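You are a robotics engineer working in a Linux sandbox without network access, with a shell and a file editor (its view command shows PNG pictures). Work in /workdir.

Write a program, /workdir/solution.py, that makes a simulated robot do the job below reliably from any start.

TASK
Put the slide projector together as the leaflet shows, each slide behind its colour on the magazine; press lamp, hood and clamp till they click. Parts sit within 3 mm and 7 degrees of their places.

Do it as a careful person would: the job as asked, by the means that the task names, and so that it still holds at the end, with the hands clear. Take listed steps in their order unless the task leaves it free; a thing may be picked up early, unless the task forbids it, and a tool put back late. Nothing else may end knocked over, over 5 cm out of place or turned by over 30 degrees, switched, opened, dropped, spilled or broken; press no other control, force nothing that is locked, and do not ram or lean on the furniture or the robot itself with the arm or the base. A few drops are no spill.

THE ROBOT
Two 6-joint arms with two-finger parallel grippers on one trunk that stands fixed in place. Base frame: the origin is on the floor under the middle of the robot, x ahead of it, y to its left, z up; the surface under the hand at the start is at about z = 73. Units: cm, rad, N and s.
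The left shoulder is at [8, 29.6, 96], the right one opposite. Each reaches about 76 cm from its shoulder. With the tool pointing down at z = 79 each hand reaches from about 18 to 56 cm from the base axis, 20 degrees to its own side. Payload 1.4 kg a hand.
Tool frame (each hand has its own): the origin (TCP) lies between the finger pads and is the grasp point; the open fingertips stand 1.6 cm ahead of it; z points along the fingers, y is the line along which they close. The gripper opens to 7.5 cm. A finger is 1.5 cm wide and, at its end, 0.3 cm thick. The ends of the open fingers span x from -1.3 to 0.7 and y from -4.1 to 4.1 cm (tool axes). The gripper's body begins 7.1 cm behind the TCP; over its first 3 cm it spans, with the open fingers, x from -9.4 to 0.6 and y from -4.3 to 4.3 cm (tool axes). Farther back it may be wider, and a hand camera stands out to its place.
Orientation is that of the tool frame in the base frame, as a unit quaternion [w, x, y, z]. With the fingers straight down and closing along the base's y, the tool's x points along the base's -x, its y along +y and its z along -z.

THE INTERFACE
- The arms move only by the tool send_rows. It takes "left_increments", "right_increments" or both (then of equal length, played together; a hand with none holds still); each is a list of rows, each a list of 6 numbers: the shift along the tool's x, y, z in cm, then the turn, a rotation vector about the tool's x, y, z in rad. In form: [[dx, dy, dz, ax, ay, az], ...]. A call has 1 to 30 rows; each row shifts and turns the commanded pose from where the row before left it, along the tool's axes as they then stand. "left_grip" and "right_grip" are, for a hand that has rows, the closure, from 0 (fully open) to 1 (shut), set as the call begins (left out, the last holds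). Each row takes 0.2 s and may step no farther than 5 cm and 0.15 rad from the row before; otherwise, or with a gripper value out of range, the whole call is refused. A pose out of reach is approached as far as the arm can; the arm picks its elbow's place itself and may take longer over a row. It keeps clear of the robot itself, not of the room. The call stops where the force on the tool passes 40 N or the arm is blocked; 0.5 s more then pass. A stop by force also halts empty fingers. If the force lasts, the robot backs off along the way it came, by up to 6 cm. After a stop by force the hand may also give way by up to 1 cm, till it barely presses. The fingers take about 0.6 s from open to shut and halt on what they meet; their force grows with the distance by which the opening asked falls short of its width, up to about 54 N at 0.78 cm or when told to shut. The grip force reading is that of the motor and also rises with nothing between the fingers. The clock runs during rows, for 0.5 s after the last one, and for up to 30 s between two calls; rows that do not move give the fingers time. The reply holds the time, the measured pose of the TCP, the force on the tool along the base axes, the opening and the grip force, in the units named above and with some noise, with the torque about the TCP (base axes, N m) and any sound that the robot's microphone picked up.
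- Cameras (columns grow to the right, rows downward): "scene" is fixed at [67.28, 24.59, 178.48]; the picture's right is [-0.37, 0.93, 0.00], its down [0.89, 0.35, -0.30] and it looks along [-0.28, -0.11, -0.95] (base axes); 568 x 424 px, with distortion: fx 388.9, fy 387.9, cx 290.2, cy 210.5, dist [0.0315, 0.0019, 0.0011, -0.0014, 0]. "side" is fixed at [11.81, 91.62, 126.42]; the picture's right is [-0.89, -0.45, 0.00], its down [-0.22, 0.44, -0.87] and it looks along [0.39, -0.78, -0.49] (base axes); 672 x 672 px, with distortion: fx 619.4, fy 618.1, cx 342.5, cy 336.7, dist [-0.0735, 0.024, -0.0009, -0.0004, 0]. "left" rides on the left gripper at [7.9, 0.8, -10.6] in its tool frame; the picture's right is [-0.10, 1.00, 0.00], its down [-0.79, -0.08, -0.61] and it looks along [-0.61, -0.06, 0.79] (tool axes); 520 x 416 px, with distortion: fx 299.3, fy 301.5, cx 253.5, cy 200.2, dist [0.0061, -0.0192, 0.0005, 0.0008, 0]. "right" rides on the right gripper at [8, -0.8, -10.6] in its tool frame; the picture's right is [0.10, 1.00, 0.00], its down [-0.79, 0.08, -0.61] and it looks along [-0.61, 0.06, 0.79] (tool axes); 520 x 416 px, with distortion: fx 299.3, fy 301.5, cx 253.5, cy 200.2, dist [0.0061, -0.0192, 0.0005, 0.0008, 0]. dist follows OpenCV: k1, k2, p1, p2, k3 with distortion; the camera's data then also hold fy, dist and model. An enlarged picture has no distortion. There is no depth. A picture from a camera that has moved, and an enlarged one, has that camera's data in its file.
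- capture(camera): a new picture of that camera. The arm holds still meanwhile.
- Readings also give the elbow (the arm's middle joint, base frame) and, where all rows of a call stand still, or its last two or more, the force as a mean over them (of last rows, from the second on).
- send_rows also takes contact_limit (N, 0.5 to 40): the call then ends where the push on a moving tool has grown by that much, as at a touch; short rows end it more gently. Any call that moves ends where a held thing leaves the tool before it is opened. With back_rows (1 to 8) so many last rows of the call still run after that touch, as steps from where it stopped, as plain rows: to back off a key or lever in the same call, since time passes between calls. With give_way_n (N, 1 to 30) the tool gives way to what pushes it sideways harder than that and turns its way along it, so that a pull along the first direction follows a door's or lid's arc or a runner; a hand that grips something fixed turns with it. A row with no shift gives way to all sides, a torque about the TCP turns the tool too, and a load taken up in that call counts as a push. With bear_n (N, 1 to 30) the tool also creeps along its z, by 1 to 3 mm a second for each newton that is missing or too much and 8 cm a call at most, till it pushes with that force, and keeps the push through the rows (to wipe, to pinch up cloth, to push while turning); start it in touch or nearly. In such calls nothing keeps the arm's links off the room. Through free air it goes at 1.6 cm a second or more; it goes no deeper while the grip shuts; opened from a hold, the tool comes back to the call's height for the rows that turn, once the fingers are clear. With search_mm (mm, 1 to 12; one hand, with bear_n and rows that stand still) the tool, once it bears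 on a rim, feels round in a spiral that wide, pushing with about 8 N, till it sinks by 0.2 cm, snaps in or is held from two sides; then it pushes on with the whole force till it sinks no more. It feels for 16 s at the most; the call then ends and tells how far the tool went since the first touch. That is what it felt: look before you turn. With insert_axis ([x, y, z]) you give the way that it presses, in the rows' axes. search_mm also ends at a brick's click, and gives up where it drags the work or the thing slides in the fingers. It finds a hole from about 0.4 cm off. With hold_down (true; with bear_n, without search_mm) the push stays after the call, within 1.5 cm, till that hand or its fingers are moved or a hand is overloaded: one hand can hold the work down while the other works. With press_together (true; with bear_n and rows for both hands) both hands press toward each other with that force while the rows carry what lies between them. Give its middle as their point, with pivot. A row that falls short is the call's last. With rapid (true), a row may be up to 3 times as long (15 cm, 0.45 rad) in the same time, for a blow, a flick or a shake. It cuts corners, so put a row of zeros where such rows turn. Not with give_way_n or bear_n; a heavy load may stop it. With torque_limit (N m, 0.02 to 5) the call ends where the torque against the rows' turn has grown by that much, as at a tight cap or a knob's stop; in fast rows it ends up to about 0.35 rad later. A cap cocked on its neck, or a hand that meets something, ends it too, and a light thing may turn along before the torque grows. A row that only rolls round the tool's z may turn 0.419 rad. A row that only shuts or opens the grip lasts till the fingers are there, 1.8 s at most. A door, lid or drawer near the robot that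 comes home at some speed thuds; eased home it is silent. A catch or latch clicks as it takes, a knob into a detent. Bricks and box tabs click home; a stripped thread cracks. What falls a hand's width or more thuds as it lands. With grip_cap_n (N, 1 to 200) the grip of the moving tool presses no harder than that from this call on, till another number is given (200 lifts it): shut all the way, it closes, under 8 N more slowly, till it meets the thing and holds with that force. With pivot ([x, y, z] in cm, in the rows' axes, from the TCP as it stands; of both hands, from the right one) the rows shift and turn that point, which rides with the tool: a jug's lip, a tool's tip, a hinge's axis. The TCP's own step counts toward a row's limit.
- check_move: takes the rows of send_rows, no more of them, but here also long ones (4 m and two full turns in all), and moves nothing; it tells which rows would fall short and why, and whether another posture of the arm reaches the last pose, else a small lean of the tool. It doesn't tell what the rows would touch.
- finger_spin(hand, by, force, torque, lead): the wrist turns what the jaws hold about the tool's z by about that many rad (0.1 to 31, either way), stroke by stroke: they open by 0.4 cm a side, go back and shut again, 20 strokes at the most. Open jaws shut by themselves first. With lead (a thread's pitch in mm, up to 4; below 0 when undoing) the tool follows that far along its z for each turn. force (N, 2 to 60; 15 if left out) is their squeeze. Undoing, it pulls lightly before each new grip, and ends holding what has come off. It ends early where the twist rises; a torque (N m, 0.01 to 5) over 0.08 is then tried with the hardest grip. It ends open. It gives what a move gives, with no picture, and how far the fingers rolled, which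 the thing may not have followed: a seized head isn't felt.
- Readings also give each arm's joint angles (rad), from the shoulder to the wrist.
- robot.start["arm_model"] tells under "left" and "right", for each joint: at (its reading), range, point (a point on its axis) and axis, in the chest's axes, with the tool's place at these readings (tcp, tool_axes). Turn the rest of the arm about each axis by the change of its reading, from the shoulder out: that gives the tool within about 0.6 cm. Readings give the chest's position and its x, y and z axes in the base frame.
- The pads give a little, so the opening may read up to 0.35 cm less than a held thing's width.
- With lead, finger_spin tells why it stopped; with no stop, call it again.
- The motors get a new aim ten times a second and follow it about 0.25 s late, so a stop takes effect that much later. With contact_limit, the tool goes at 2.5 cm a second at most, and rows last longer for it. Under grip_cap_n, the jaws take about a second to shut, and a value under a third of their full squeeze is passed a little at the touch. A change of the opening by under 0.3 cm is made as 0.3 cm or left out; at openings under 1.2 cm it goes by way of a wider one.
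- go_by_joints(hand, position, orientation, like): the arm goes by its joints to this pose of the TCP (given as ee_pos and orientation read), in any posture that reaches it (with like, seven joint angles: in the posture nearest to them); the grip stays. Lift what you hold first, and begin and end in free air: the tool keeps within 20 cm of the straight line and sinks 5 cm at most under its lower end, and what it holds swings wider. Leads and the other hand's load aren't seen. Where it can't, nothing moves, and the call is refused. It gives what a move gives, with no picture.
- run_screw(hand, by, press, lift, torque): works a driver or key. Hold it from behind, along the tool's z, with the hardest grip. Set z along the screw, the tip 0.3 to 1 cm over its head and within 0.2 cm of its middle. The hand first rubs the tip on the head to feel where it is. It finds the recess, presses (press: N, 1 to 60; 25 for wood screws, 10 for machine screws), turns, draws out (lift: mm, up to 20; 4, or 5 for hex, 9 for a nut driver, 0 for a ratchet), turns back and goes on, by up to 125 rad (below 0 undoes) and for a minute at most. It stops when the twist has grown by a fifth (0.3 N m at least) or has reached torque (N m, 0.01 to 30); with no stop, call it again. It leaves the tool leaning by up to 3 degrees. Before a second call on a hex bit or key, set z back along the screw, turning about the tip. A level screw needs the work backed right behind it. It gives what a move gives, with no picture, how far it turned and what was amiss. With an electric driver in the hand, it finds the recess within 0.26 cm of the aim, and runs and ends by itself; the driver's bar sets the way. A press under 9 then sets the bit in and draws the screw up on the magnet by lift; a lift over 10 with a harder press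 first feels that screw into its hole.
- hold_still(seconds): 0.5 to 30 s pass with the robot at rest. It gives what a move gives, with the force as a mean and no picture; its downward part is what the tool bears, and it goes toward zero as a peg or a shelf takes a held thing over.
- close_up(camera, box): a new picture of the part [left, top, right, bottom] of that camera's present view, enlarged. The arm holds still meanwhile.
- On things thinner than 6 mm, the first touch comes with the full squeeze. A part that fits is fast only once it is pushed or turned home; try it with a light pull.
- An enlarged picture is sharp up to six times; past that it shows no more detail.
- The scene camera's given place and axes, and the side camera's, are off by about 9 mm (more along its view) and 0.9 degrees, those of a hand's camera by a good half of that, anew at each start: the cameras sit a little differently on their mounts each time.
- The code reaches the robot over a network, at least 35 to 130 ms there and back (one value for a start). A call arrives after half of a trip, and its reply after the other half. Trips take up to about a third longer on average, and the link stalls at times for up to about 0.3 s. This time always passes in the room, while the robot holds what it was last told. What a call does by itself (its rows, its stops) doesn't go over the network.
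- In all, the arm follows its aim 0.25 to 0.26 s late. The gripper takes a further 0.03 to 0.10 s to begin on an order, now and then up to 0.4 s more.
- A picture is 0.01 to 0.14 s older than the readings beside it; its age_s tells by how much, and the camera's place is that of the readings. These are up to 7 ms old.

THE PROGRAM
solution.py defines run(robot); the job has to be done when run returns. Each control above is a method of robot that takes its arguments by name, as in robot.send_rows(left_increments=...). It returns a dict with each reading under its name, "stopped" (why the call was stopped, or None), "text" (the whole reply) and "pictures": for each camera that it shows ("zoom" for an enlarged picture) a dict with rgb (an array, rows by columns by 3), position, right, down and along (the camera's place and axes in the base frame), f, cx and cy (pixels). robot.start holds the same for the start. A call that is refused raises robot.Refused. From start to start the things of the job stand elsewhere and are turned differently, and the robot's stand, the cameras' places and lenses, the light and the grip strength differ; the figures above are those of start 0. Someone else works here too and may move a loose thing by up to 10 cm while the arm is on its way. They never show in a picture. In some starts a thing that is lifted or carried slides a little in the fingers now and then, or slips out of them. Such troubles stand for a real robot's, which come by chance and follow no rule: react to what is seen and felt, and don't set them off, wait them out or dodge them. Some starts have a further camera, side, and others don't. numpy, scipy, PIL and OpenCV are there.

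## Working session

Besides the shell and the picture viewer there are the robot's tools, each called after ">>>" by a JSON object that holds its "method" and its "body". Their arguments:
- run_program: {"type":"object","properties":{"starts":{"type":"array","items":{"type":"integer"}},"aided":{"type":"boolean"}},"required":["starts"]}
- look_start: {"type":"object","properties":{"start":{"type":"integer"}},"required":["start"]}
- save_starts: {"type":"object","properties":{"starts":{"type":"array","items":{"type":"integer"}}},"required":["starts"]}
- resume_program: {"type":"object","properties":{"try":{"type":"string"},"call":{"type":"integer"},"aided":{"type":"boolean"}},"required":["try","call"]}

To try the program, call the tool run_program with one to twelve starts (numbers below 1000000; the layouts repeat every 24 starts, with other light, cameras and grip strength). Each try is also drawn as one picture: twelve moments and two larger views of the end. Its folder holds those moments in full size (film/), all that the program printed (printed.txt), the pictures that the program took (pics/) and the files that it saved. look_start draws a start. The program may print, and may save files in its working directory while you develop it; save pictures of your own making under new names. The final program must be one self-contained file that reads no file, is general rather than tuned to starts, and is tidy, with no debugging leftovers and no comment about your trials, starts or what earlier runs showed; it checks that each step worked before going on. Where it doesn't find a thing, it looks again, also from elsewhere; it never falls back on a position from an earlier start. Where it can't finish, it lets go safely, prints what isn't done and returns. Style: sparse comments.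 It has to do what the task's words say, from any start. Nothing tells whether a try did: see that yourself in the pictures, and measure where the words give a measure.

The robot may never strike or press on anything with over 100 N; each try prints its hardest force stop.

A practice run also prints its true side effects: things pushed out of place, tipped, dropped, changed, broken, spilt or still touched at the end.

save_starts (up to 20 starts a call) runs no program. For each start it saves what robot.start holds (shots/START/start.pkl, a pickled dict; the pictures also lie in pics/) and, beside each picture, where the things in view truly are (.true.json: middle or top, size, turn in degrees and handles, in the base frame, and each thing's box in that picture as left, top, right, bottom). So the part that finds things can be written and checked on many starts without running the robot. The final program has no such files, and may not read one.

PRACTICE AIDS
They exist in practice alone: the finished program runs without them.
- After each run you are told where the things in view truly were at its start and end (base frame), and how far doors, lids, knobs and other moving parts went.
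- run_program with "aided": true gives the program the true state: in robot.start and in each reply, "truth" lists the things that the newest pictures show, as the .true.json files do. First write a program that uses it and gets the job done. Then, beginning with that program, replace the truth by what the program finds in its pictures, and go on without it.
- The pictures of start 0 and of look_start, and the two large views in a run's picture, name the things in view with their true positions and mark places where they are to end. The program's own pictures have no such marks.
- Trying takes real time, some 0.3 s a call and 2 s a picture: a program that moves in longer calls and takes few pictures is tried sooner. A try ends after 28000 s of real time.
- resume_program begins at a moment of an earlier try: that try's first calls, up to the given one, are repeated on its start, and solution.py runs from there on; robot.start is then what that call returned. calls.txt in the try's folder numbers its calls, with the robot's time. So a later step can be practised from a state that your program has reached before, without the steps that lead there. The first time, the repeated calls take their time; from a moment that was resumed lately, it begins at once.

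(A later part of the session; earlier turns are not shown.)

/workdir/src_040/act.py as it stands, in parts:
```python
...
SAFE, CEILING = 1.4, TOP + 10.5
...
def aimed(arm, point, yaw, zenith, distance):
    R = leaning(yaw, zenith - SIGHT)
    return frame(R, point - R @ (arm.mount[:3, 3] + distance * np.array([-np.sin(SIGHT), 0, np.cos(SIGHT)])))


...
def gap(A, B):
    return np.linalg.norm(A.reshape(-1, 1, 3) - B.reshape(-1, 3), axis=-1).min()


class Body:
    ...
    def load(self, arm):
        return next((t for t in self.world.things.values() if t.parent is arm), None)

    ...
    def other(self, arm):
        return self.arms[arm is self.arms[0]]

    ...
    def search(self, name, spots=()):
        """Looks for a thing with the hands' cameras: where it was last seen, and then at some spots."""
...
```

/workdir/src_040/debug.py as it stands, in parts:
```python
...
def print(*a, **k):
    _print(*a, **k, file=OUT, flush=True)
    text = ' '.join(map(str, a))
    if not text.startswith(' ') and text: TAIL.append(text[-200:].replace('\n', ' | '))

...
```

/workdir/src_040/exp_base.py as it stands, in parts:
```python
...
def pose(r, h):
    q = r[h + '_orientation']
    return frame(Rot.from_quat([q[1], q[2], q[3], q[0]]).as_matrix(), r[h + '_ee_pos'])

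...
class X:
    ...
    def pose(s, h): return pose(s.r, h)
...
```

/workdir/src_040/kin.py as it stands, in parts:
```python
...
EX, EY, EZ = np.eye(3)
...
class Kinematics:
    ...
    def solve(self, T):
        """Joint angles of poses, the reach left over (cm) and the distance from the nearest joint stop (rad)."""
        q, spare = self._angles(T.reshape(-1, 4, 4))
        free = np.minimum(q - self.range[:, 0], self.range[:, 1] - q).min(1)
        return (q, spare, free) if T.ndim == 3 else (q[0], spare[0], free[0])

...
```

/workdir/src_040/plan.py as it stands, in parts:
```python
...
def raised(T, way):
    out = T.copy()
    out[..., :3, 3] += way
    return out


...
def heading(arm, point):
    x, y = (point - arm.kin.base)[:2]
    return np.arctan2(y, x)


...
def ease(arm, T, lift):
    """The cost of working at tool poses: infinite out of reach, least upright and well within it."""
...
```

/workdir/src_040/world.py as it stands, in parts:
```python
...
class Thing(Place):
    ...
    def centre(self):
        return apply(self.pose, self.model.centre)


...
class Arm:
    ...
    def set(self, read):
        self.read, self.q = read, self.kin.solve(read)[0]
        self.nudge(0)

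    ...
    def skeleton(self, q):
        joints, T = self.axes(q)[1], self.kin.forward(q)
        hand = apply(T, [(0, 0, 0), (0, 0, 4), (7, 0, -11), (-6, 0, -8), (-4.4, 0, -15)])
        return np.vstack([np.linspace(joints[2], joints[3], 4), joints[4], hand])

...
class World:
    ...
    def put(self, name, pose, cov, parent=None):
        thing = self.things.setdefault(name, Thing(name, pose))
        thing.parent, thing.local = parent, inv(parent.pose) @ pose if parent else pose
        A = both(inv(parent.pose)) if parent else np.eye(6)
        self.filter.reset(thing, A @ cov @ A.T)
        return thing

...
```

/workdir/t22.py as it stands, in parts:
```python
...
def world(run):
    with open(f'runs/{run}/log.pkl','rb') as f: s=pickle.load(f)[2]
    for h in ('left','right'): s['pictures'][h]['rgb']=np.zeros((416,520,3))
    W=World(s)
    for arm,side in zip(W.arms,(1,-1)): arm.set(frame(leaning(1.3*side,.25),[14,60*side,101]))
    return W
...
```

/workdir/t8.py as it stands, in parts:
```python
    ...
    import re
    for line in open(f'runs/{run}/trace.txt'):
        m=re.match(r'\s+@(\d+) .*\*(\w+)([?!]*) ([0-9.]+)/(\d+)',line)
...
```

View /workdir/v/a.png

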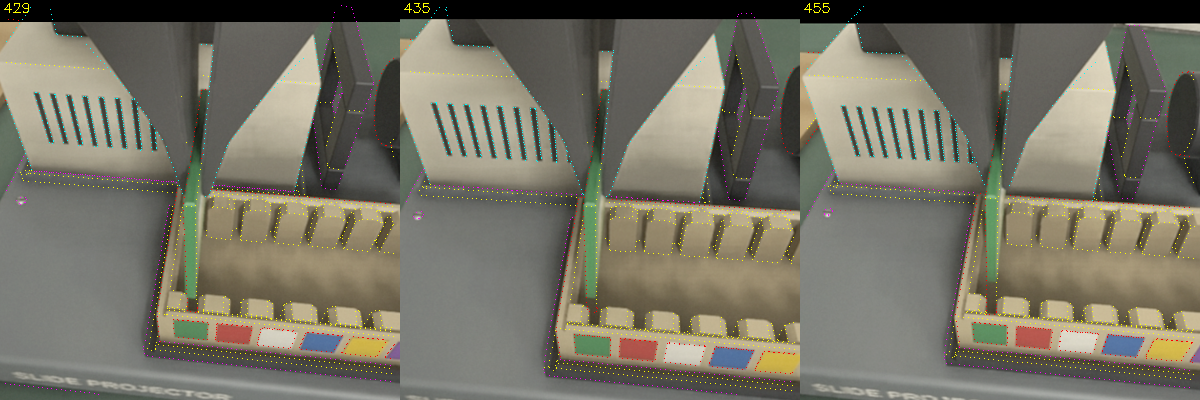

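```bash
cd /workdir
for r in runs/039_* runs/040_*; do awk -v r=$r '/== /{p=$2} /post_witness/{w=1;next} /open_and_leave|clicked|no click/{w=0} w&&/ top /{c[p]++; w=0} END{s=""; for(k in c) s=s" "k":"c[k]; print r s}' $r/trace.txt; done | grep ':'; cat replay.py
```

```text
runs/039_start121 yellow:1 white:1 blue:1 green:1
runs/039_start123 white:1 magazine:1 green:1
runs/039_start131 white:1 magazine:1 lens:1
runs/039_start134 lamp:1
runs/039_start138 white:1 lamp:1
runs/039_start140 clamp:1
runs/040_start145 white:1 lamp:1 blue:1 green:1
runs/040_start157 mirror:1 lamp:1
runs/040_start158 lamp:1
runs/040_start162 white:1
runs/040_start165 purple:1 red:1 yellow:1 white:1 blue:1 green:4
# replay(run, n, current=False): runs the run's own solution.py (or the current build) on its recorded replies, stops before call n+1; returns (namespace, job)
import sys, os, glob, pickle, tempfile
from dev import loadlog, loadpic
import numpy as np
class Stop(BaseException): pass
class Replay:
    class Refused(Exception): pass
    def __init__(self, run, n):
        self.L, self.n, self.i = loadlog(run), n, 0
        files = sorted((f for f in glob.glob(run + '/pics/*.png') if not os.path.basename(f).startswith('000_')), key=lambda f: int(os.path.basename(f).split('_')[0]))
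        self.files = dict(zip([i for i, x in enumerate(self.L) if x[0] in ('capture', 'close_up')], files))
        self.start = self.L[0][2]
        for c, p in self.start['pictures'].items(): p['rgb'] = loadpic(f'{run}/pics/000_{c}')['rgb']
    def __getattr__(self, name):
        def call(**k):
            self.i += 1
            if self.i > self.n or self.i >= len(self.L): raise Stop()
            n, a, r = self.L[self.i]
            if n != name: print('DIVERGED at', self.i, n, name); raise Stop()
            for p in r['pictures'].values(): p['rgb'] = loadpic(self.files[self.i])['rgb']
            return r
        return call
def replay(run, n, current=False, patch=None):
    run = os.path.abspath(run); src = open('/workdir/build.py' if current else run + '/solution.py').read()
    os.makedirs('/tmp/rp', exist_ok=True); here = os.getcwd(); os.chdir('/tmp/rp')
    ns = {'__name__': 'sol'}; exec(compile(src, 'sol', 'exec'), ns); ns['REPLAY'] = True
    if patch: patch(ns)
    ns['LOG'] = ns['Logged'](Replay(run, n)); job = ns['Job'](ns['LOG'])
    try: job.assemble()
    except Stop: pass
    except (ns['Stuck'], ns['Trouble']) as e: print('ended', e)
    finally: os.chdir(here)
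    return ns, job
```

```bash
cd /workdir; sed -n '/^class Arm/,/^class World/p' src/world.py; cat t21.py | head -30
```

```text
class Arm:
    """Where a hand truly is, from its readings and the estimated errors of its joints and its mounting."""

    DOUBT = np.concatenate([np.full(6, 0.04), np.full(3, 0.5), np.full(3, 0.014), np.full(6, 0.005), np.full(6, 0.003)]) ** 2
    MASSES = np.array([0, 0.7, 0.7, 0.4, 0.4, 0.7]) * 0.098

    def __init__(self, side, start):
        self.side, self.kin = side, Kinematics(start['arm_model'][side], np.array(start['chest position']))
        self.error = np.zeros(len(self.DOUBT))
        self.set(self.take(start))
        picture = start['pictures'][side]
        self.lens = {k: picture[k] for k in ('f', 'cx', 'cy')} | {'size': np.array(picture['rgb'].shape[1::-1])}
        self.mount = inv(self.read) @ pose_of(picture)
        self.camera = Place(self.mount, self)
        self.aim, self.rests, self.width = self.read, 3, 0.0

    def take(self, reply):
        w, x, y, z = reply[self.side + '_orientation']
        self.opening, self.squeeze = reply[self.side + '_opening'], reply[self.side + '_grasp_force']
        self.force = np.array(reply[self.side + '_wrist_force'])
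        return frame(Rot.from_quat([x, y, z, w]).as_matrix(), reply[self.side + '_ee_pos'])

    def set(self, read):
        self.read, self.q = read, self.kin.solve(read)[0]
        self.nudge(0)

    def axes(self, q):
        """The joints' axes, points on them, and the torque of the arm's weight on each."""
        links = [np.eye(4), *self.kin.chain(q)]
        axes = np.array([T[:3, :3] @ a for T, a in zip(links, self.kin.axis)])
        points = np.array([apply(T, p) for T, p in zip(links, self.kin.point)])
        weights = np.array([apply(T, p) for T, p in zip(links[1:], self.kin.point[[1, 2, 3, 4, 5, 5]])])
        torque = [np.cross(weights[j:] - points[j], -EZ).T @ self.MASSES[j:] @ axes[j] for j in range(6)]
        return axes, points, np.array(torque)

    def skeleton(self, q):
        joints, T = self.axes(q)[1], self.kin.forward(q)
        hand = apply(T, [(0, 0, 0), (0, 0, 4), (7, 0, -11), (-6, 0, -8), (-4.4, 0, -15)])
        return np.vstack([np.linspace(joints[2], joints[3], 4), joints[4], hand])

    def hides(self, eye, thing):
        return thing.parent is self or np.linalg.norm(np.cross(self.skeleton(self.q) - eye, unit(thing.centre - eye)), axis=1).min() < 7

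    def offsets(self, q):
        return self.error[:6] + self.error[12:18] * self.axes(q)[2] + self.error[18:]

    def nudge(self, delta):
        self.error = self.error + delta
        self.stand = moved(shift(self.kin.base), self.error[6:12]) @ shift(-self.kin.base)
        self.pose = self.stand @ self.kin.forward(self.q + self.offsets(self.q)) @ inv(self.kin.forward(self.q)) @ self.read

    def terms(self, point):
        axes, points, torque = self.axes(self.q + self.error[:6])
        J = np.vstack([np.cross(axes, point - points).T, axes.T])
        return [(self, np.hstack([J, carry(self.kin.base, point), J * torque, J]))]

    def solve(self, T):
        """Joint readings for true poses, the reach left over and the distance from the joint stops."""
        q, spare, _ = self.kin.solve(inv(self.stand) @ T)
        q = q - self.error[:6]
        return q, spare, np.minimum(q - self.kin.range[:, 0], self.kin.range[:, 1] - q).min(-1)

    def true(self, q):
        return self.stand @ self.kin.forward(q + self.error[:6])

    def reading(self, T):
        q = self.solve(T)[0]
        return self.kin.forward(q + self.error[:6] - self.offsets(q))


FLAT = spread([0, 0, 0.03], [0.1, 0.1, 0])
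BLUR = spread(0.02, 0.1)


def in_range(P):
    return 15 < P[0] < 105 and abs(P[1]) < 80


class World:
from lib import *
import sys
def state(run,n):
    f=open(f'/workdir/runs/{run}/views.pkl','rb')
    while True:
        v=pickle.load(f)
        if v[0]>=n: return v
if __name__=='__main__':
  for n in (309,335,356,378,420,446):
    k,_,things,arms=state('022_start55',n); T,op=arms[0]; local=inv(T)@things['lens']
    scene=[(MODELS[t.rstrip(' 12')],P) for t,P in things.items() if t!='lens']
    G=np.array([things['projector']@SEATS['lens'].pose@S@inv(local) for S in ALIKE['lens']])
    c=clearance(raised(G,0.2*EZ),hand_at(op+2*DROP_GAP),ROOM,scene); j=c.argmax(); H=hand_at(op+2*DROP_GAP)
    d=[(round(float((m.distance(apply(inv(P)@raised(G[j],.2*EZ),H))-ROOM).min()),2),t,H[(m.distance(apply(inv(P)@raised(G[j],.2*EZ),H))-ROOM).argmin()].round(1).tolist()) for (m,P),t in zip(scene,[t for t in things if t!='lens'])]
    print(k,op,inv(local)[:3,3].round(2),np.sort(c)[::-1][:4].round(2),sorted(d)[:2])
```

```bash
cd /workdir; cat > vstate.py <<'E'
# job_from_views(run, n, ns): a Job with the believed poses of the first view at or after call n (arm errors zero)
import pickle, numpy as np
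from dev import loadlog
def views(run):
    out=[]
    with open(f'/workdir/runs/{run}/views.pkl','rb') as f:
        while True:
            try: out.append(pickle.load(f))
            except EOFError: return out
def job_from_views(run,n,ns,held=None,side=None):
    start=pickle.load(open(f'/workdir/runs/{run}/log.pkl','rb'))[2]
    for c,p in start['pictures'].items(): p['rgb']=np.zeros((416,520,3) if c in('left','right') else (424,568,3),np.uint8)
    job=ns['Job'](type('R',(),{'start':start})); W=job.world
    k,_,things,arms=next(v for v in views(run) if v[0]>=n)
    for a,(T,op) in zip(W.arms,arms): a.set(T); a.aim=T; a.opening=a.width=op
    for name,T in things.items(): W.put(name,T,ns['spread'](.1,1),W.arms[side] if name==held else None)
    W.outline=pickle.load(open(f"/workdir/v/det{int(run.split('start')[1])%24}.pkl",'rb'))[1]
    return job
E
cat > t36.py <<'E'
from lib import *
from vstate import *
import re
for run in sys.argv[1:]:
    L=open(f'runs/{run}/trace.txt').read().split('\n')
    for i,l in enumerate(L):
        if '== ' in l: part=re.search(r'== (.*) \(',l).group(1)
        if 'post_witness' in l and any(' top ' in x for x in L[i+1:i+3]):
            n=int(re.search(r'call (\d+)',l).group(1)); side='lr'.index(re.search(r'@\d+ (.)',L[i+1]).group(1)) if '@' in L[i+1] else 0
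            job=job_from_views(run,n+1,globals(),part,side); worker=job.arms[side]; arm=job.other(worker); th=job.world[part]
            point=th.centre*[1,1,0]+[0,0,81.5]; poses=[worker.pose,raised(worker.pose,(79-th.centre[2])*EZ)]
            busy=np.array([worker.skeleton(q) for q in [worker.q,*worker.solve(np.array(poses))[0]]])
            yaws=heading(arm,point)+np.radians(np.arange(-90,91,15)); ways=np.array(list(product(yaws,np.radians([40,55,64,73]),[28,38,50,58])))
            T=np.array([aimed(arm,point,*w) for w in ways]); e=ease(arm,T,0); k=np.flatnonzero(np.isfinite(e))
            room=job.room(arm,T[k],7.5); g=np.array([gap(arm.skeleton(arm.solve(P)[0]),busy) for P in T[k]])
            print(run,part,n,arm.side,point.round(0),'reach',len(k),'room',(room>SAFE).sum(),'gap',np.sort(g[room>SAFE])[::-1][:5].round(0),'hand at',worker.pose[:3,3].round(0))
E
python t36.py 040_start165 040_start145 040_start157 039_start123 039_start131 040_start162
```

```text
040_start165 green 424 left [40.  4. 82.] reach 48 room 42 gap [21. 19. 19. 17. 17.] hand at [39.  4. 90.]
040_start165 green 441 left [39.  5. 82.] reach 48 room 43 gap [21. 19. 19. 18. 17.] hand at [40.  5. 84.]
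040_start165 green 480 left [40.  5. 82.] reach 48 room 42 gap [20. 19. 18. 17. 17.] hand at [41.  5. 83.]
040_start165 green 569 left [41.  5. 82.] reach 49 room 44 gap [19. 17. 16. 16. 14.] hand at [41.  6. 89.]
040_start165 red 597 left [41.  4. 82.] reach 48 room 43 gap [20. 19. 17. 16. 16.] hand at [39.  4. 90.]
040_start165 white 624 left [41.  2. 82.] reach 47 room 42 gap [20. 19. 18. 17. 16.] hand at [41.  2. 90.]
040_start165 blue 651 left [41.  1. 82.] reach 46 room 41 gap [20. 19. 18. 17. 17.] hand at [39.  1. 90.]
040_start165 yellow 680 left [41. -0. 82.] reach 48 room 43 gap [29. 20. 19. 18. 17.] hand at [39. -0. 90.]
040_start165 purple 707 left [40. -2. 82.] reach 49 room 44 gap [29. 20. 19. 19. 17.] hand at [39. -2. 90.]
040_start145 green 584 left [38. 15. 82.] reach 42 room 38 gap [16. 15. 14. 12. 11.] hand at [37. 15. 90.]
040_start145 white 645 left [37. 12. 82.] reach 43 room 40 gap [19. 17. 16. 15. 13.] hand at [35. 12. 90.]
040_start145 blue 675 left [37. 11. 82.] reach 43 room 40 gap [20. 18. 17. 15. 15.] hand at [35. 11. 90.]
040_start157 lamp 74 right [40. -1. 82.] reach 47 room 42 gap [12. 11. 11. 11. 10.] hand at [39. -2. 90.]
040_start157 mirror 116 right [37. -2. 82.] reach 47 room 42 gap [18. 17. 16. 16. 15.] hand at [37. -3. 89.]
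039_start123 magazine 449 left [41.  7. 82.] reach 49 room 44 gap [19. 19. 18. 17. 17.] hand at [41.  6. 87.]
039_start123 green 476 left [41. 13. 82.] reach 48 room 44 gap [20. 18. 17. 16. 14.] hand at [39. 13. 89.]
039_start123 white 533 left [41. 10. 82.] reach 48 room 43 gap [20. 18. 18. 17. 14.] hand at [39. 10. 90.]
039_start131 lens 276 left [36.  4. 82.] reach 46 room 42 gap [21. 19. 18. 18. 15.] hand at [36.  4. 87.]
039_start131 magazine 348 left [44. 11. 82.] reach 50 room 45 gap [17. 15. 14. 13. 12.] hand at [41. 12. 87.]
039_start131 white 443 left [46. 11. 82.] reach 51 room 47 gap [20. 19. 19. 19. 19.] hand at [46. 10. 89.]
040_start162 white 582 left [40. 16. 82.] reach 44 room 40 gap [18. 15. 15. 13. 12.] hand at [38. 16. 90.]
```

```bash
cd /workdir && wc -l src/*.py
```

```text
   340 src/act.py
   113 src/debug.py
    74 src/exp_base.py
   147 src/find.py
   515 src/job.py
   120 src/kin.py
   131 src/models.py
   148 src/models_param.py
   530 src/plan.py
   259 src/see.py
   158 src/shape.py
   386 src/world.py
  2921 total
```

```bash
cd /workdir && cat src/act.py
```

```text
SIGHT = np.radians(29)
SAFE, CEILING = 1.4, TOP + 10.5
STICK = np.array([3.5, 6, -8, 4, 2.5, 2.5]) / 1000
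PADS = (0, 0, 0.7)
STIFFNESS = np.array([80, 80, 80, 20, 10, 10]) * 100.0


class Trouble(Exception):
    """A step went otherwise than planned."""


class NoWay(Trouble):
    """An arm cannot get to a pose."""


class Misfit(Trouble):
    """A part does not go in as it is held."""


class Shifted(Trouble):
    """A part has been seen elsewhere than the plan took it to be."""


class Lost(Trouble):
    def __init__(self, thing):
        super().__init__(f'the {thing.name} is not where it was')
        self.thing = thing


class Stuck(Exception):
    """The job cannot go on."""


def between(A, B, share):
    return frame(A[:3, :3] @ rot(rotvec(A[:3, :3].T @ B[:3, :3]), share), A[:3, 3] + share * (B[:3, 3] - A[:3, 3]))


def apart(A, B):
    d = difference(A, B)
    return np.linalg.norm(d[:3]), np.linalg.norm(d[3:])


def paced(poses, speed):
    """Evenly spaced poses along a chain, closer at both ends."""
    lengths = np.array([max(d, 28 * a) for d, a in map(apart, poses, poses[1:])]) + 1e-6
    marks, total = np.concatenate([[0], np.cumsum(lengths)]), lengths.sum()
    out, at = [], 0.0
    while at < total - 1e-9:
        at = min(at + min(speed, 0.8 + 0.5 * at, 0.5 + 0.4 * (total - at)), total)
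        k = min(np.searchsorted(marks, at), len(lengths)) - 1
        out.append(between(poses[k], poses[k + 1], (at - marks[k]) / lengths[k]))
    return out


def shaken(arm, aims, sizes):
    """Aims with a slight wobble that keeps the joints from sticking."""
    phase = np.pi / 2 * (np.arange(len(aims))[:, None] + [0.5, 1.5, 1.5, 1.5, 0.5, 0.5])
    wobble = np.sign(np.sin(phase)) * STICK * np.reshape(sizes, (-1, 1))
    return [arm.kin.forward(q) for q in arm.kin.solve(np.array(aims))[0] + wobble]


def bent(arm, reading, force, point=PADS):
    """Where a force on a point of the tool takes the soft joints."""
    q = arm.kin.solve(reading)[0]
    axes, points, _ = arm.axes(q + arm.error[:6])
    levers = apply(arm.kin.forward(q + arm.error[:6]), point) - points
    return arm.kin.forward(q + np.cross(axes, levers) @ (force @ arm.stand[:3, :3]) / STIFFNESS)


def pushing(arm, T, force, point=PADS):
    """The aim that makes a tool which is held at a pose push with a given force."""
    return bent(arm, arm.reading(T), force, point)


def aimed(arm, point, yaw, zenith, distance):
    R = leaning(yaw, zenith - SIGHT)
    return frame(R, point - R @ (arm.mount[:3, 3] + distance * np.array([-np.sin(SIGHT), 0, np.cos(SIGHT)])))


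def within_reach(arm, T):
    for _ in range(4):
        q, spare, _ = arm.solve(T)
        if spare < 0.5:
            T = raised(T, (0.55 - spare) * 1.2 * unit(arm.kin.base - apply(T, arm.kin.wrist)) * [1, 1, 0])
    return np.clip(arm.solve(T)[0], arm.kin.range[:, 0] + 0.03, arm.kin.range[:, 1] - 0.03)


def gap(A, B):
    return np.linalg.norm(A.reshape(-1, 1, 3) - B.reshape(-1, 3), axis=-1).min()


class Body:
    """Moves the arms clear of all that is known, and looks through the cameras."""

    def __init__(self, robot):
        self.robot, self.world = robot, World(robot.start)
        self.arms, self.clicks, self.barred = self.world.arms, 0, []

    def call(self, name, **arguments):
        try:
            reply = getattr(self.robot, name)(**arguments)
        except self.robot.Refused as refusal:
            raise Trouble(f'a move was refused: {refusal}') from refusal
        for arm in self.arms:
            self.world.follow(arm, arm.take(reply))
        self.clicks += bool(re.search(r'heard:.*(snap|click)', reply['text']))
        return reply

    def send(self, arm, aims, opening=None, **options):
        """Commands poses, one a row, and keeps track of the last."""
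        if opening is not None:
            options[arm.side + '_grip'] = float(np.clip(1 - opening / 7.5, 0, 1))
        for k in range(0, len(aims), 30):
            chain = [arm.aim, *aims[k:k + 30]]
            rows = [[*S[:3, 3].tolist(), *rotvec(S).tolist()] for S in (inv(A) @ B for A, B in zip(chain, chain[1:]))]
            reply = self.call('send_rows', **{arm.side + '_increments': rows}, **options)
            arm.aim, stopped, short = chain[-1], reply['stopped'], 'out of reach' in reply['text']
            if stopped or short:
                arm.aim, arm.rests = arm.read, 0
            if (load := self.load(arm)) and opening is None and arm.opening < 0.6 * arm.width:
                self.world.forget(load)
                raise Trouble(f'the {load.name} slipped out of the fingers')
            if stopped:
                raise Trouble(f'the {arm.side} arm was stopped: {stopped}')
            if short:
                self.barred.append(aims[-1][:3, 3])
                raise NoWay(f'the {arm.side} arm fell short')

    def grip(self, arm, opening, **options):
        self.send(arm, [arm.aim] * 2, opening, **options)

    def move(self, arm, poses, speed=1.5, steady=False, lag=3.0, **options):
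        """Moves through free air; a steady move ends in a dying wobble, and learns how far the tool rests off its aim, up to lag."""
        aims = paced([arm.aim, *map(arm.reading, poses)], speed)
        if steady:
            aims += shaken(arm, aims[-1:] * 13, [*np.linspace(1.9, 0.7, 12), 0])
        self.send(arm, aims, **options)
        off = apart(arm.aim, arm.read)[0]
        if steady and off < lag:
            arm.rests = 1 + arm.rests * (off < 0.6)
            arm.aim = between(arm.aim, arm.read, max(1 / arm.rests, 0.3))
        elif off > 2.0:
            self.relax(arm)
            arm.aim, arm.rests = arm.read, 0
            raise Trouble(f'the {arm.side} arm was held up')

    def feel(self, arm, T):
        """Moves slowly, wobbling, toward a pose that may lie beyond a touch."""
        aims = paced([arm.aim, arm.reading(T)], 0.18)
        self.send(arm, shaken(arm, aims + aims[-1:] * 4, [1.1] * len(aims) + [1.1, 1.1, 0.8, 0]))

    def bear(self, arm, T, force):
        """Pushes straight down, wobbling, so that a bevel can draw a part in."""
        aims = paced([arm.aim, pushing(arm, T, -force * EZ)], 0.3)
        self.send(arm, shaken(arm, aims + aims[-1:] * 8, [1.3] * (len(aims) + 6) + [0.8, 0]))

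    def relax(self, arm):
        self.send(arm, paced([arm.aim, arm.read], 1.5))

    def load(self, arm):
        return next((t for t in self.world.things.values() if t.parent is arm), None)

    def outline(self, arm, opening):
        """Points on a hand and its load, with the room that each needs."""
        load, points, room = self.load(arm), hand_at(opening), np.minimum(ROOM, 0.7)
        skin = apply(load.local, load.model.skin(0.8)) if load else np.zeros((0, 3))
        return np.vstack([points, skin]), np.concatenate([room, np.zeros(len(skin))])

    def room(self, arm, poses, opening):
        return clearance(np.array(poses), *self.outline(arm, opening), self.world.scene([self.load(arm)]), NEAR)

    def clear_above(self, arm, T, opening):
        """Poses from T up to where there is room enough to travel."""
        poses = [arm.true(within_reach(arm, raised(T, h * EZ))) if h else T for h in np.arange(0, 17, 1.5)]
        low = np.array([apply(P, self.outline(arm, opening)[0])[:, 2].min() for P in poses])
        return poses[:np.argmax(np.minimum(self.room(arm, poses, opening), SAFE + 0.2) + 0.1 * np.minimum(low, CEILING)) + 1]

    def route(self, arm, end, opening):
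        """Joint angles along the lowest arch to a pose that leaves room all the way."""
        q0, q1 = arm.q, arm.solve(end)[0]
        count = int(max(np.abs(q1 - q0).max() / 0.08, apart(arm.pose, end)[0] / 2)) + 2
        line = [arm.true(q) for q in np.linspace(q0, q1, count)]
        low, high = sorted((line[0][2, 3], line[-1][2, 3]))
        ends, best = self.room(arm, [line[0], line[-1]], opening), None
        for level in (low, high, *(high + np.array([2, 4, 7, 10, 14, 20]))):
            heights = lambda T: np.arange(T[2, 3], level, 1.5)
            poses = [(line[0], z) for z in heights(line[0])] + [(T, max(T[2, 3], level)) for T in line] + [(line[-1], z) for z in heights(line[-1])[::-1]]
            way = [within_reach(arm, raised(T, (z - T[2, 3]) * EZ)) for T, z in poses]
            room = self.room(arm, [arm.true(q) for q in way], opening)
            short = (np.minimum(SAFE, np.minimum(*[e + 0.3 * np.arange(len(way))[::s] for e, s in zip(ends - 0.25, (1, -1))])) - room).max()
            if best is None or short < best[0]:
                best = short, way
            if short <= 0:
                break
        if best[0] > SAFE - 0.3:
            raise NoWay(f'the {arm.side} arm has no free way')
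        return best[1]

    def other(self, arm):
        return self.arms[arm is self.arms[0]]

    def travel(self, arm, end, opening=None):
        width = arm.opening if opening is None else opening
        way, other = self.route(arm, end, max(width, arm.opening)), self.other(arm)
        if gap(np.array([arm.skeleton(q) for q in way[::2] + way[-1:]]), other.skeleton(other.q)) < 16:
            self.park(other)
        self.move(arm, [*map(arm.true, way[1:-1]), end], 2.5 if self.load(arm) else 3.9, opening=opening)

    def park(self, arm):
        side = np.sign(arm.kin.base[1])
        T = frame(leaning(0), [42, 33 * side, 90]) if self.load(arm) else frame(leaning(1.3 * side, 0.25), [14, 60 * side, 101])
        if apart(arm.pose, T)[0] > 6:
            self.move(arm, [arm.true(q) for q in self.route(arm, T, arm.opening)[1:]], 3.9)

    def visit(self, arm, T, cost):
        """Takes an empty hand to a vantage; tells whether it got there."""
        with suppress(NoWay):
            if np.isfinite(cost):
                self.travel(arm, T, 7.5)
                return True
        return False

    def zoom(self, camera, corner, size):
        return self.robot.close_up(camera=camera, box=[int(v) for v in (*corner, *(corner + size))])['pictures']['zoom']

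    def picture(self, arm, corner, size):
        picture = self.zoom(arm.side, corner, size)
        self.world.follow(arm, pose_of(picture) @ inv(arm.mount))
        return View(picture, arm.camera.pose)

    def look(self, arm, point, radius):
        """A picture by a hand's camera that takes in a ball about a point."""
        lens, Q = arm.lens, apply(inv(arm.camera.pose), point)
        half = lens['size'] / 2 * np.clip(2 * radius * lens['f'] / Q[2] / lens['size'][1], 0.2, 0.8)
        middle = np.clip(Q[:2] / Q[2] * lens['f'] + [lens['cx'], lens['cy']], half, lens['size'] * [1, 0.81] - half)
        return self.picture(arm, middle - half, 2 * half)

    def sees(self, arm, point):
        Q = apply(inv(arm.camera.pose), point)
        return 8 < Q[2] < 70 and abs(Q[0]) < 0.65 * Q[2] and -0.45 < Q[1] / Q[2] < 0.35

    def vantage(self, arm, point, distances, zeniths, extra):
        """The handiest pose from which a hand's camera sees a point, and its cost."""
        yaws = heading(arm, point) + np.radians(np.arange(-90, 91, 15))
        ways = np.array(list(product(yaws, np.radians([*zeniths, 64, 73]), [*distances, 58])))
        T = np.array([aimed(arm, point, *way) for way in ways])
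        cost = ease(arm, T, 0) + 1.5 * (ways[:, 1:] > [1.1, 55]).sum(1) + 0.01 * np.linalg.norm(T[:, :3, 3] - arm.pose[:3, 3], axis=1)
        cost += sum(2.0 * (np.linalg.norm(T[:, :3, 3] - P, axis=1) < 8) for P in self.barred)
        k = np.flatnonzero(np.isfinite(cost))
        if len(k):
            cost[k] += np.where(self.room(arm, T[k], 7.5) > SAFE, [extra(apply(P, arm.mount[:3, 3]), P) for P in T[k]], np.inf)
        return T[cost.argmin()], cost.min()

    def go_and_see(self, *wishes):
        """Sends the empty hand with the best vantage there; returns its arm if it arrives."""
        T, cost, arm = min(((*self.vantage(arm, *wishes), arm) for arm in self.arms if not self.load(arm)), key=lambda choice: choice[1])
        return arm if self.visit(arm, T, cost) else None

    def overview(self):
        """The whole table in one sharp picture from the camera overhead."""
        for arm in self.arms:
            self.park(arm)
        wide = self.robot.capture(camera='scene')['pictures']['scene']
        view = View(wide, self.world.overhead.pose)
        table = np.array([[x, y, TOP + 1] for x in np.arange(24, 86, 2.0) for y in np.arange(-58, 72, 2.0)])
        uv = view.project(table)
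        uv = uv[view.holds(uv, 0)]
        size = (view.size * view.f / np.median(view.depth(table)) / 9.5).astype(int)
        spaced = lambda values, k: np.clip(np.linspace(values.min(), values.max() - size[k], int(np.ptp(values) / (size[k] - 3)) + 1), 0, view.size[k] - size[k]).astype(int)
        corners = [(x, y) for y in spaced(uv[:, 1], 1) for x in spaced(uv[(uv[:, 1] >= y) & (uv[:, 1] <= y + size[1]), 0], 0)]
        return Survey(View(stitch(wide, [self.zoom('scene', corner, size) for corner in corners]), view.pose))

    def find_fingers(self, arm):
        """Learns how the camera sits on the hand from the open fingers."""
        world, view = self.world, self.picture(arm, arm.lens['size'] * [0.25, 0.31], 0.48 * arm.lens['size'])
        result = fit(view, finger_model(round(arm.opening, 2)), arm.pose, 2 * world.filter.doubt(world.seen_from(arm.camera, arm)) + BLUR)
        if result.support > 0.45:
            world.absorb(view, arm.camera, arm, result)
        return result.support > 0.45

    def get_bearings(self, arm):
        """Learns the errors of an arm afresh from views of the projector and of the tray on its side."""
        world = self.world
        world.unlearn(arm)
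        known = arm.opening > 7 and self.find_fingers(arm)
        trays = sorted((t for t in world.things.values() if 'tray' in t.name), key=lambda t: reach_to(arm, t.centre))
        for thing, swing in [(world['projector'], 0), (world['projector'], 60), *[(tray, -45) for tray in trays[:1]]]:
            wish = heading(arm, thing.centre) - np.sign(arm.kin.base[1]) * np.radians(swing)
            T, cost = self.vantage(arm, thing.centre, [33], (30, 40, 50), lambda eye, T: 2 * abs(wrap(np.arctan2(-T[1, 0], -T[0, 0]) - wish)))
            if self.visit(arm, T, cost):
                known = known or self.find_fingers(arm)
                if not swing:
                    self.inspect_from_above(thing)
                world.observe(self.look(arm, thing.centre, 16), arm.camera)

    def inspect(self, arm, thing, point=None):
        view = self.look(arm, thing.centre if point is None else point, min(thing.model.radius, 11) + 3.5)
        return self.world.observe(view, arm.camera, thing)

    def inspect_from_above(self, thing):
        wide = View(self.robot.start['pictures']['scene'], self.world.overhead.pose)
        size = wide.size * 30 * wide.f / wide.depth(thing.centre) / wide.size[1]
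        corner = np.clip(wide.project(thing.centre) - size / 2, 0, wide.size - size)
        return self.world.observe(View(self.zoom('scene', corner, size), wide.pose), self.world.overhead, thing)

    def hidden(self, eye, targets, scene):
        return (cast(eye, unit(targets - eye), scene)[0] < np.linalg.norm(targets - eye, axis=1) - 0.7).mean()

    def views_of(self, thing):
        """Fits of a thing: from where the hands are, from other sides, and from overhead."""
        eyes = []
        for arm in sorted(self.arms, key=lambda arm: np.linalg.norm(arm.pose[:3, 3] - thing.centre)):
            if self.sees(arm, thing.centre):
                eyes.append(arm.camera.pose[:3, 3])
                yield self.inspect(arm, thing)
        for _ in range(3):
            targets, scene = apply(thing.pose, thing.model.skin(2.0)), self.world.scene([thing])
            cost = lambda eye, T: 3 * self.hidden(eye, targets, scene) + sum(max(unit(eye - thing.centre) @ unit(e - thing.centre), 0) ** 6 for e in eyes)
            if arm := self.go_and_see(thing.centre, (22, 32, 45), (20, 35, 50), cost):
                eyes.append(arm.camera.pose[:3, 3])
                yield self.inspect(arm, thing)
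        yield self.inspect_from_above(thing)

    def search(self, name, spots=()):
        """Looks for a thing with the hands' cameras: where it was last seen, and then at some spots."""
        hint = self.world.last_seen.get(name, np.array([50, 0, TOP]))
        for point in [np.array([*hint[:2], TOP])] * 2 + sorted(spots, key=lambda P: np.linalg.norm(P - hint)):
            fresh = lambda eye, T: 2 * (gap(eye, np.array([arm.camera.pose[:3, 3] for arm in self.arms])) < 15)
            if arm := self.go_and_see(point, (30, 38), (10, 25, 40), fresh):
                view = self.look(arm, point, 16)
                self.world.observe(view, arm.camera)
                survey = Survey(view)
                for model, pose in self.world.scene(hands=True):
                    if not any(model is MODELS[tray] for tray in ('optics tray', 'slide tray')):
                        survey.take(model, pose, 0 if model is MODELS['projector'] else -1)
                if self.world.discover(survey, arm.camera, name, 0.45):
                    return True
        return False
```

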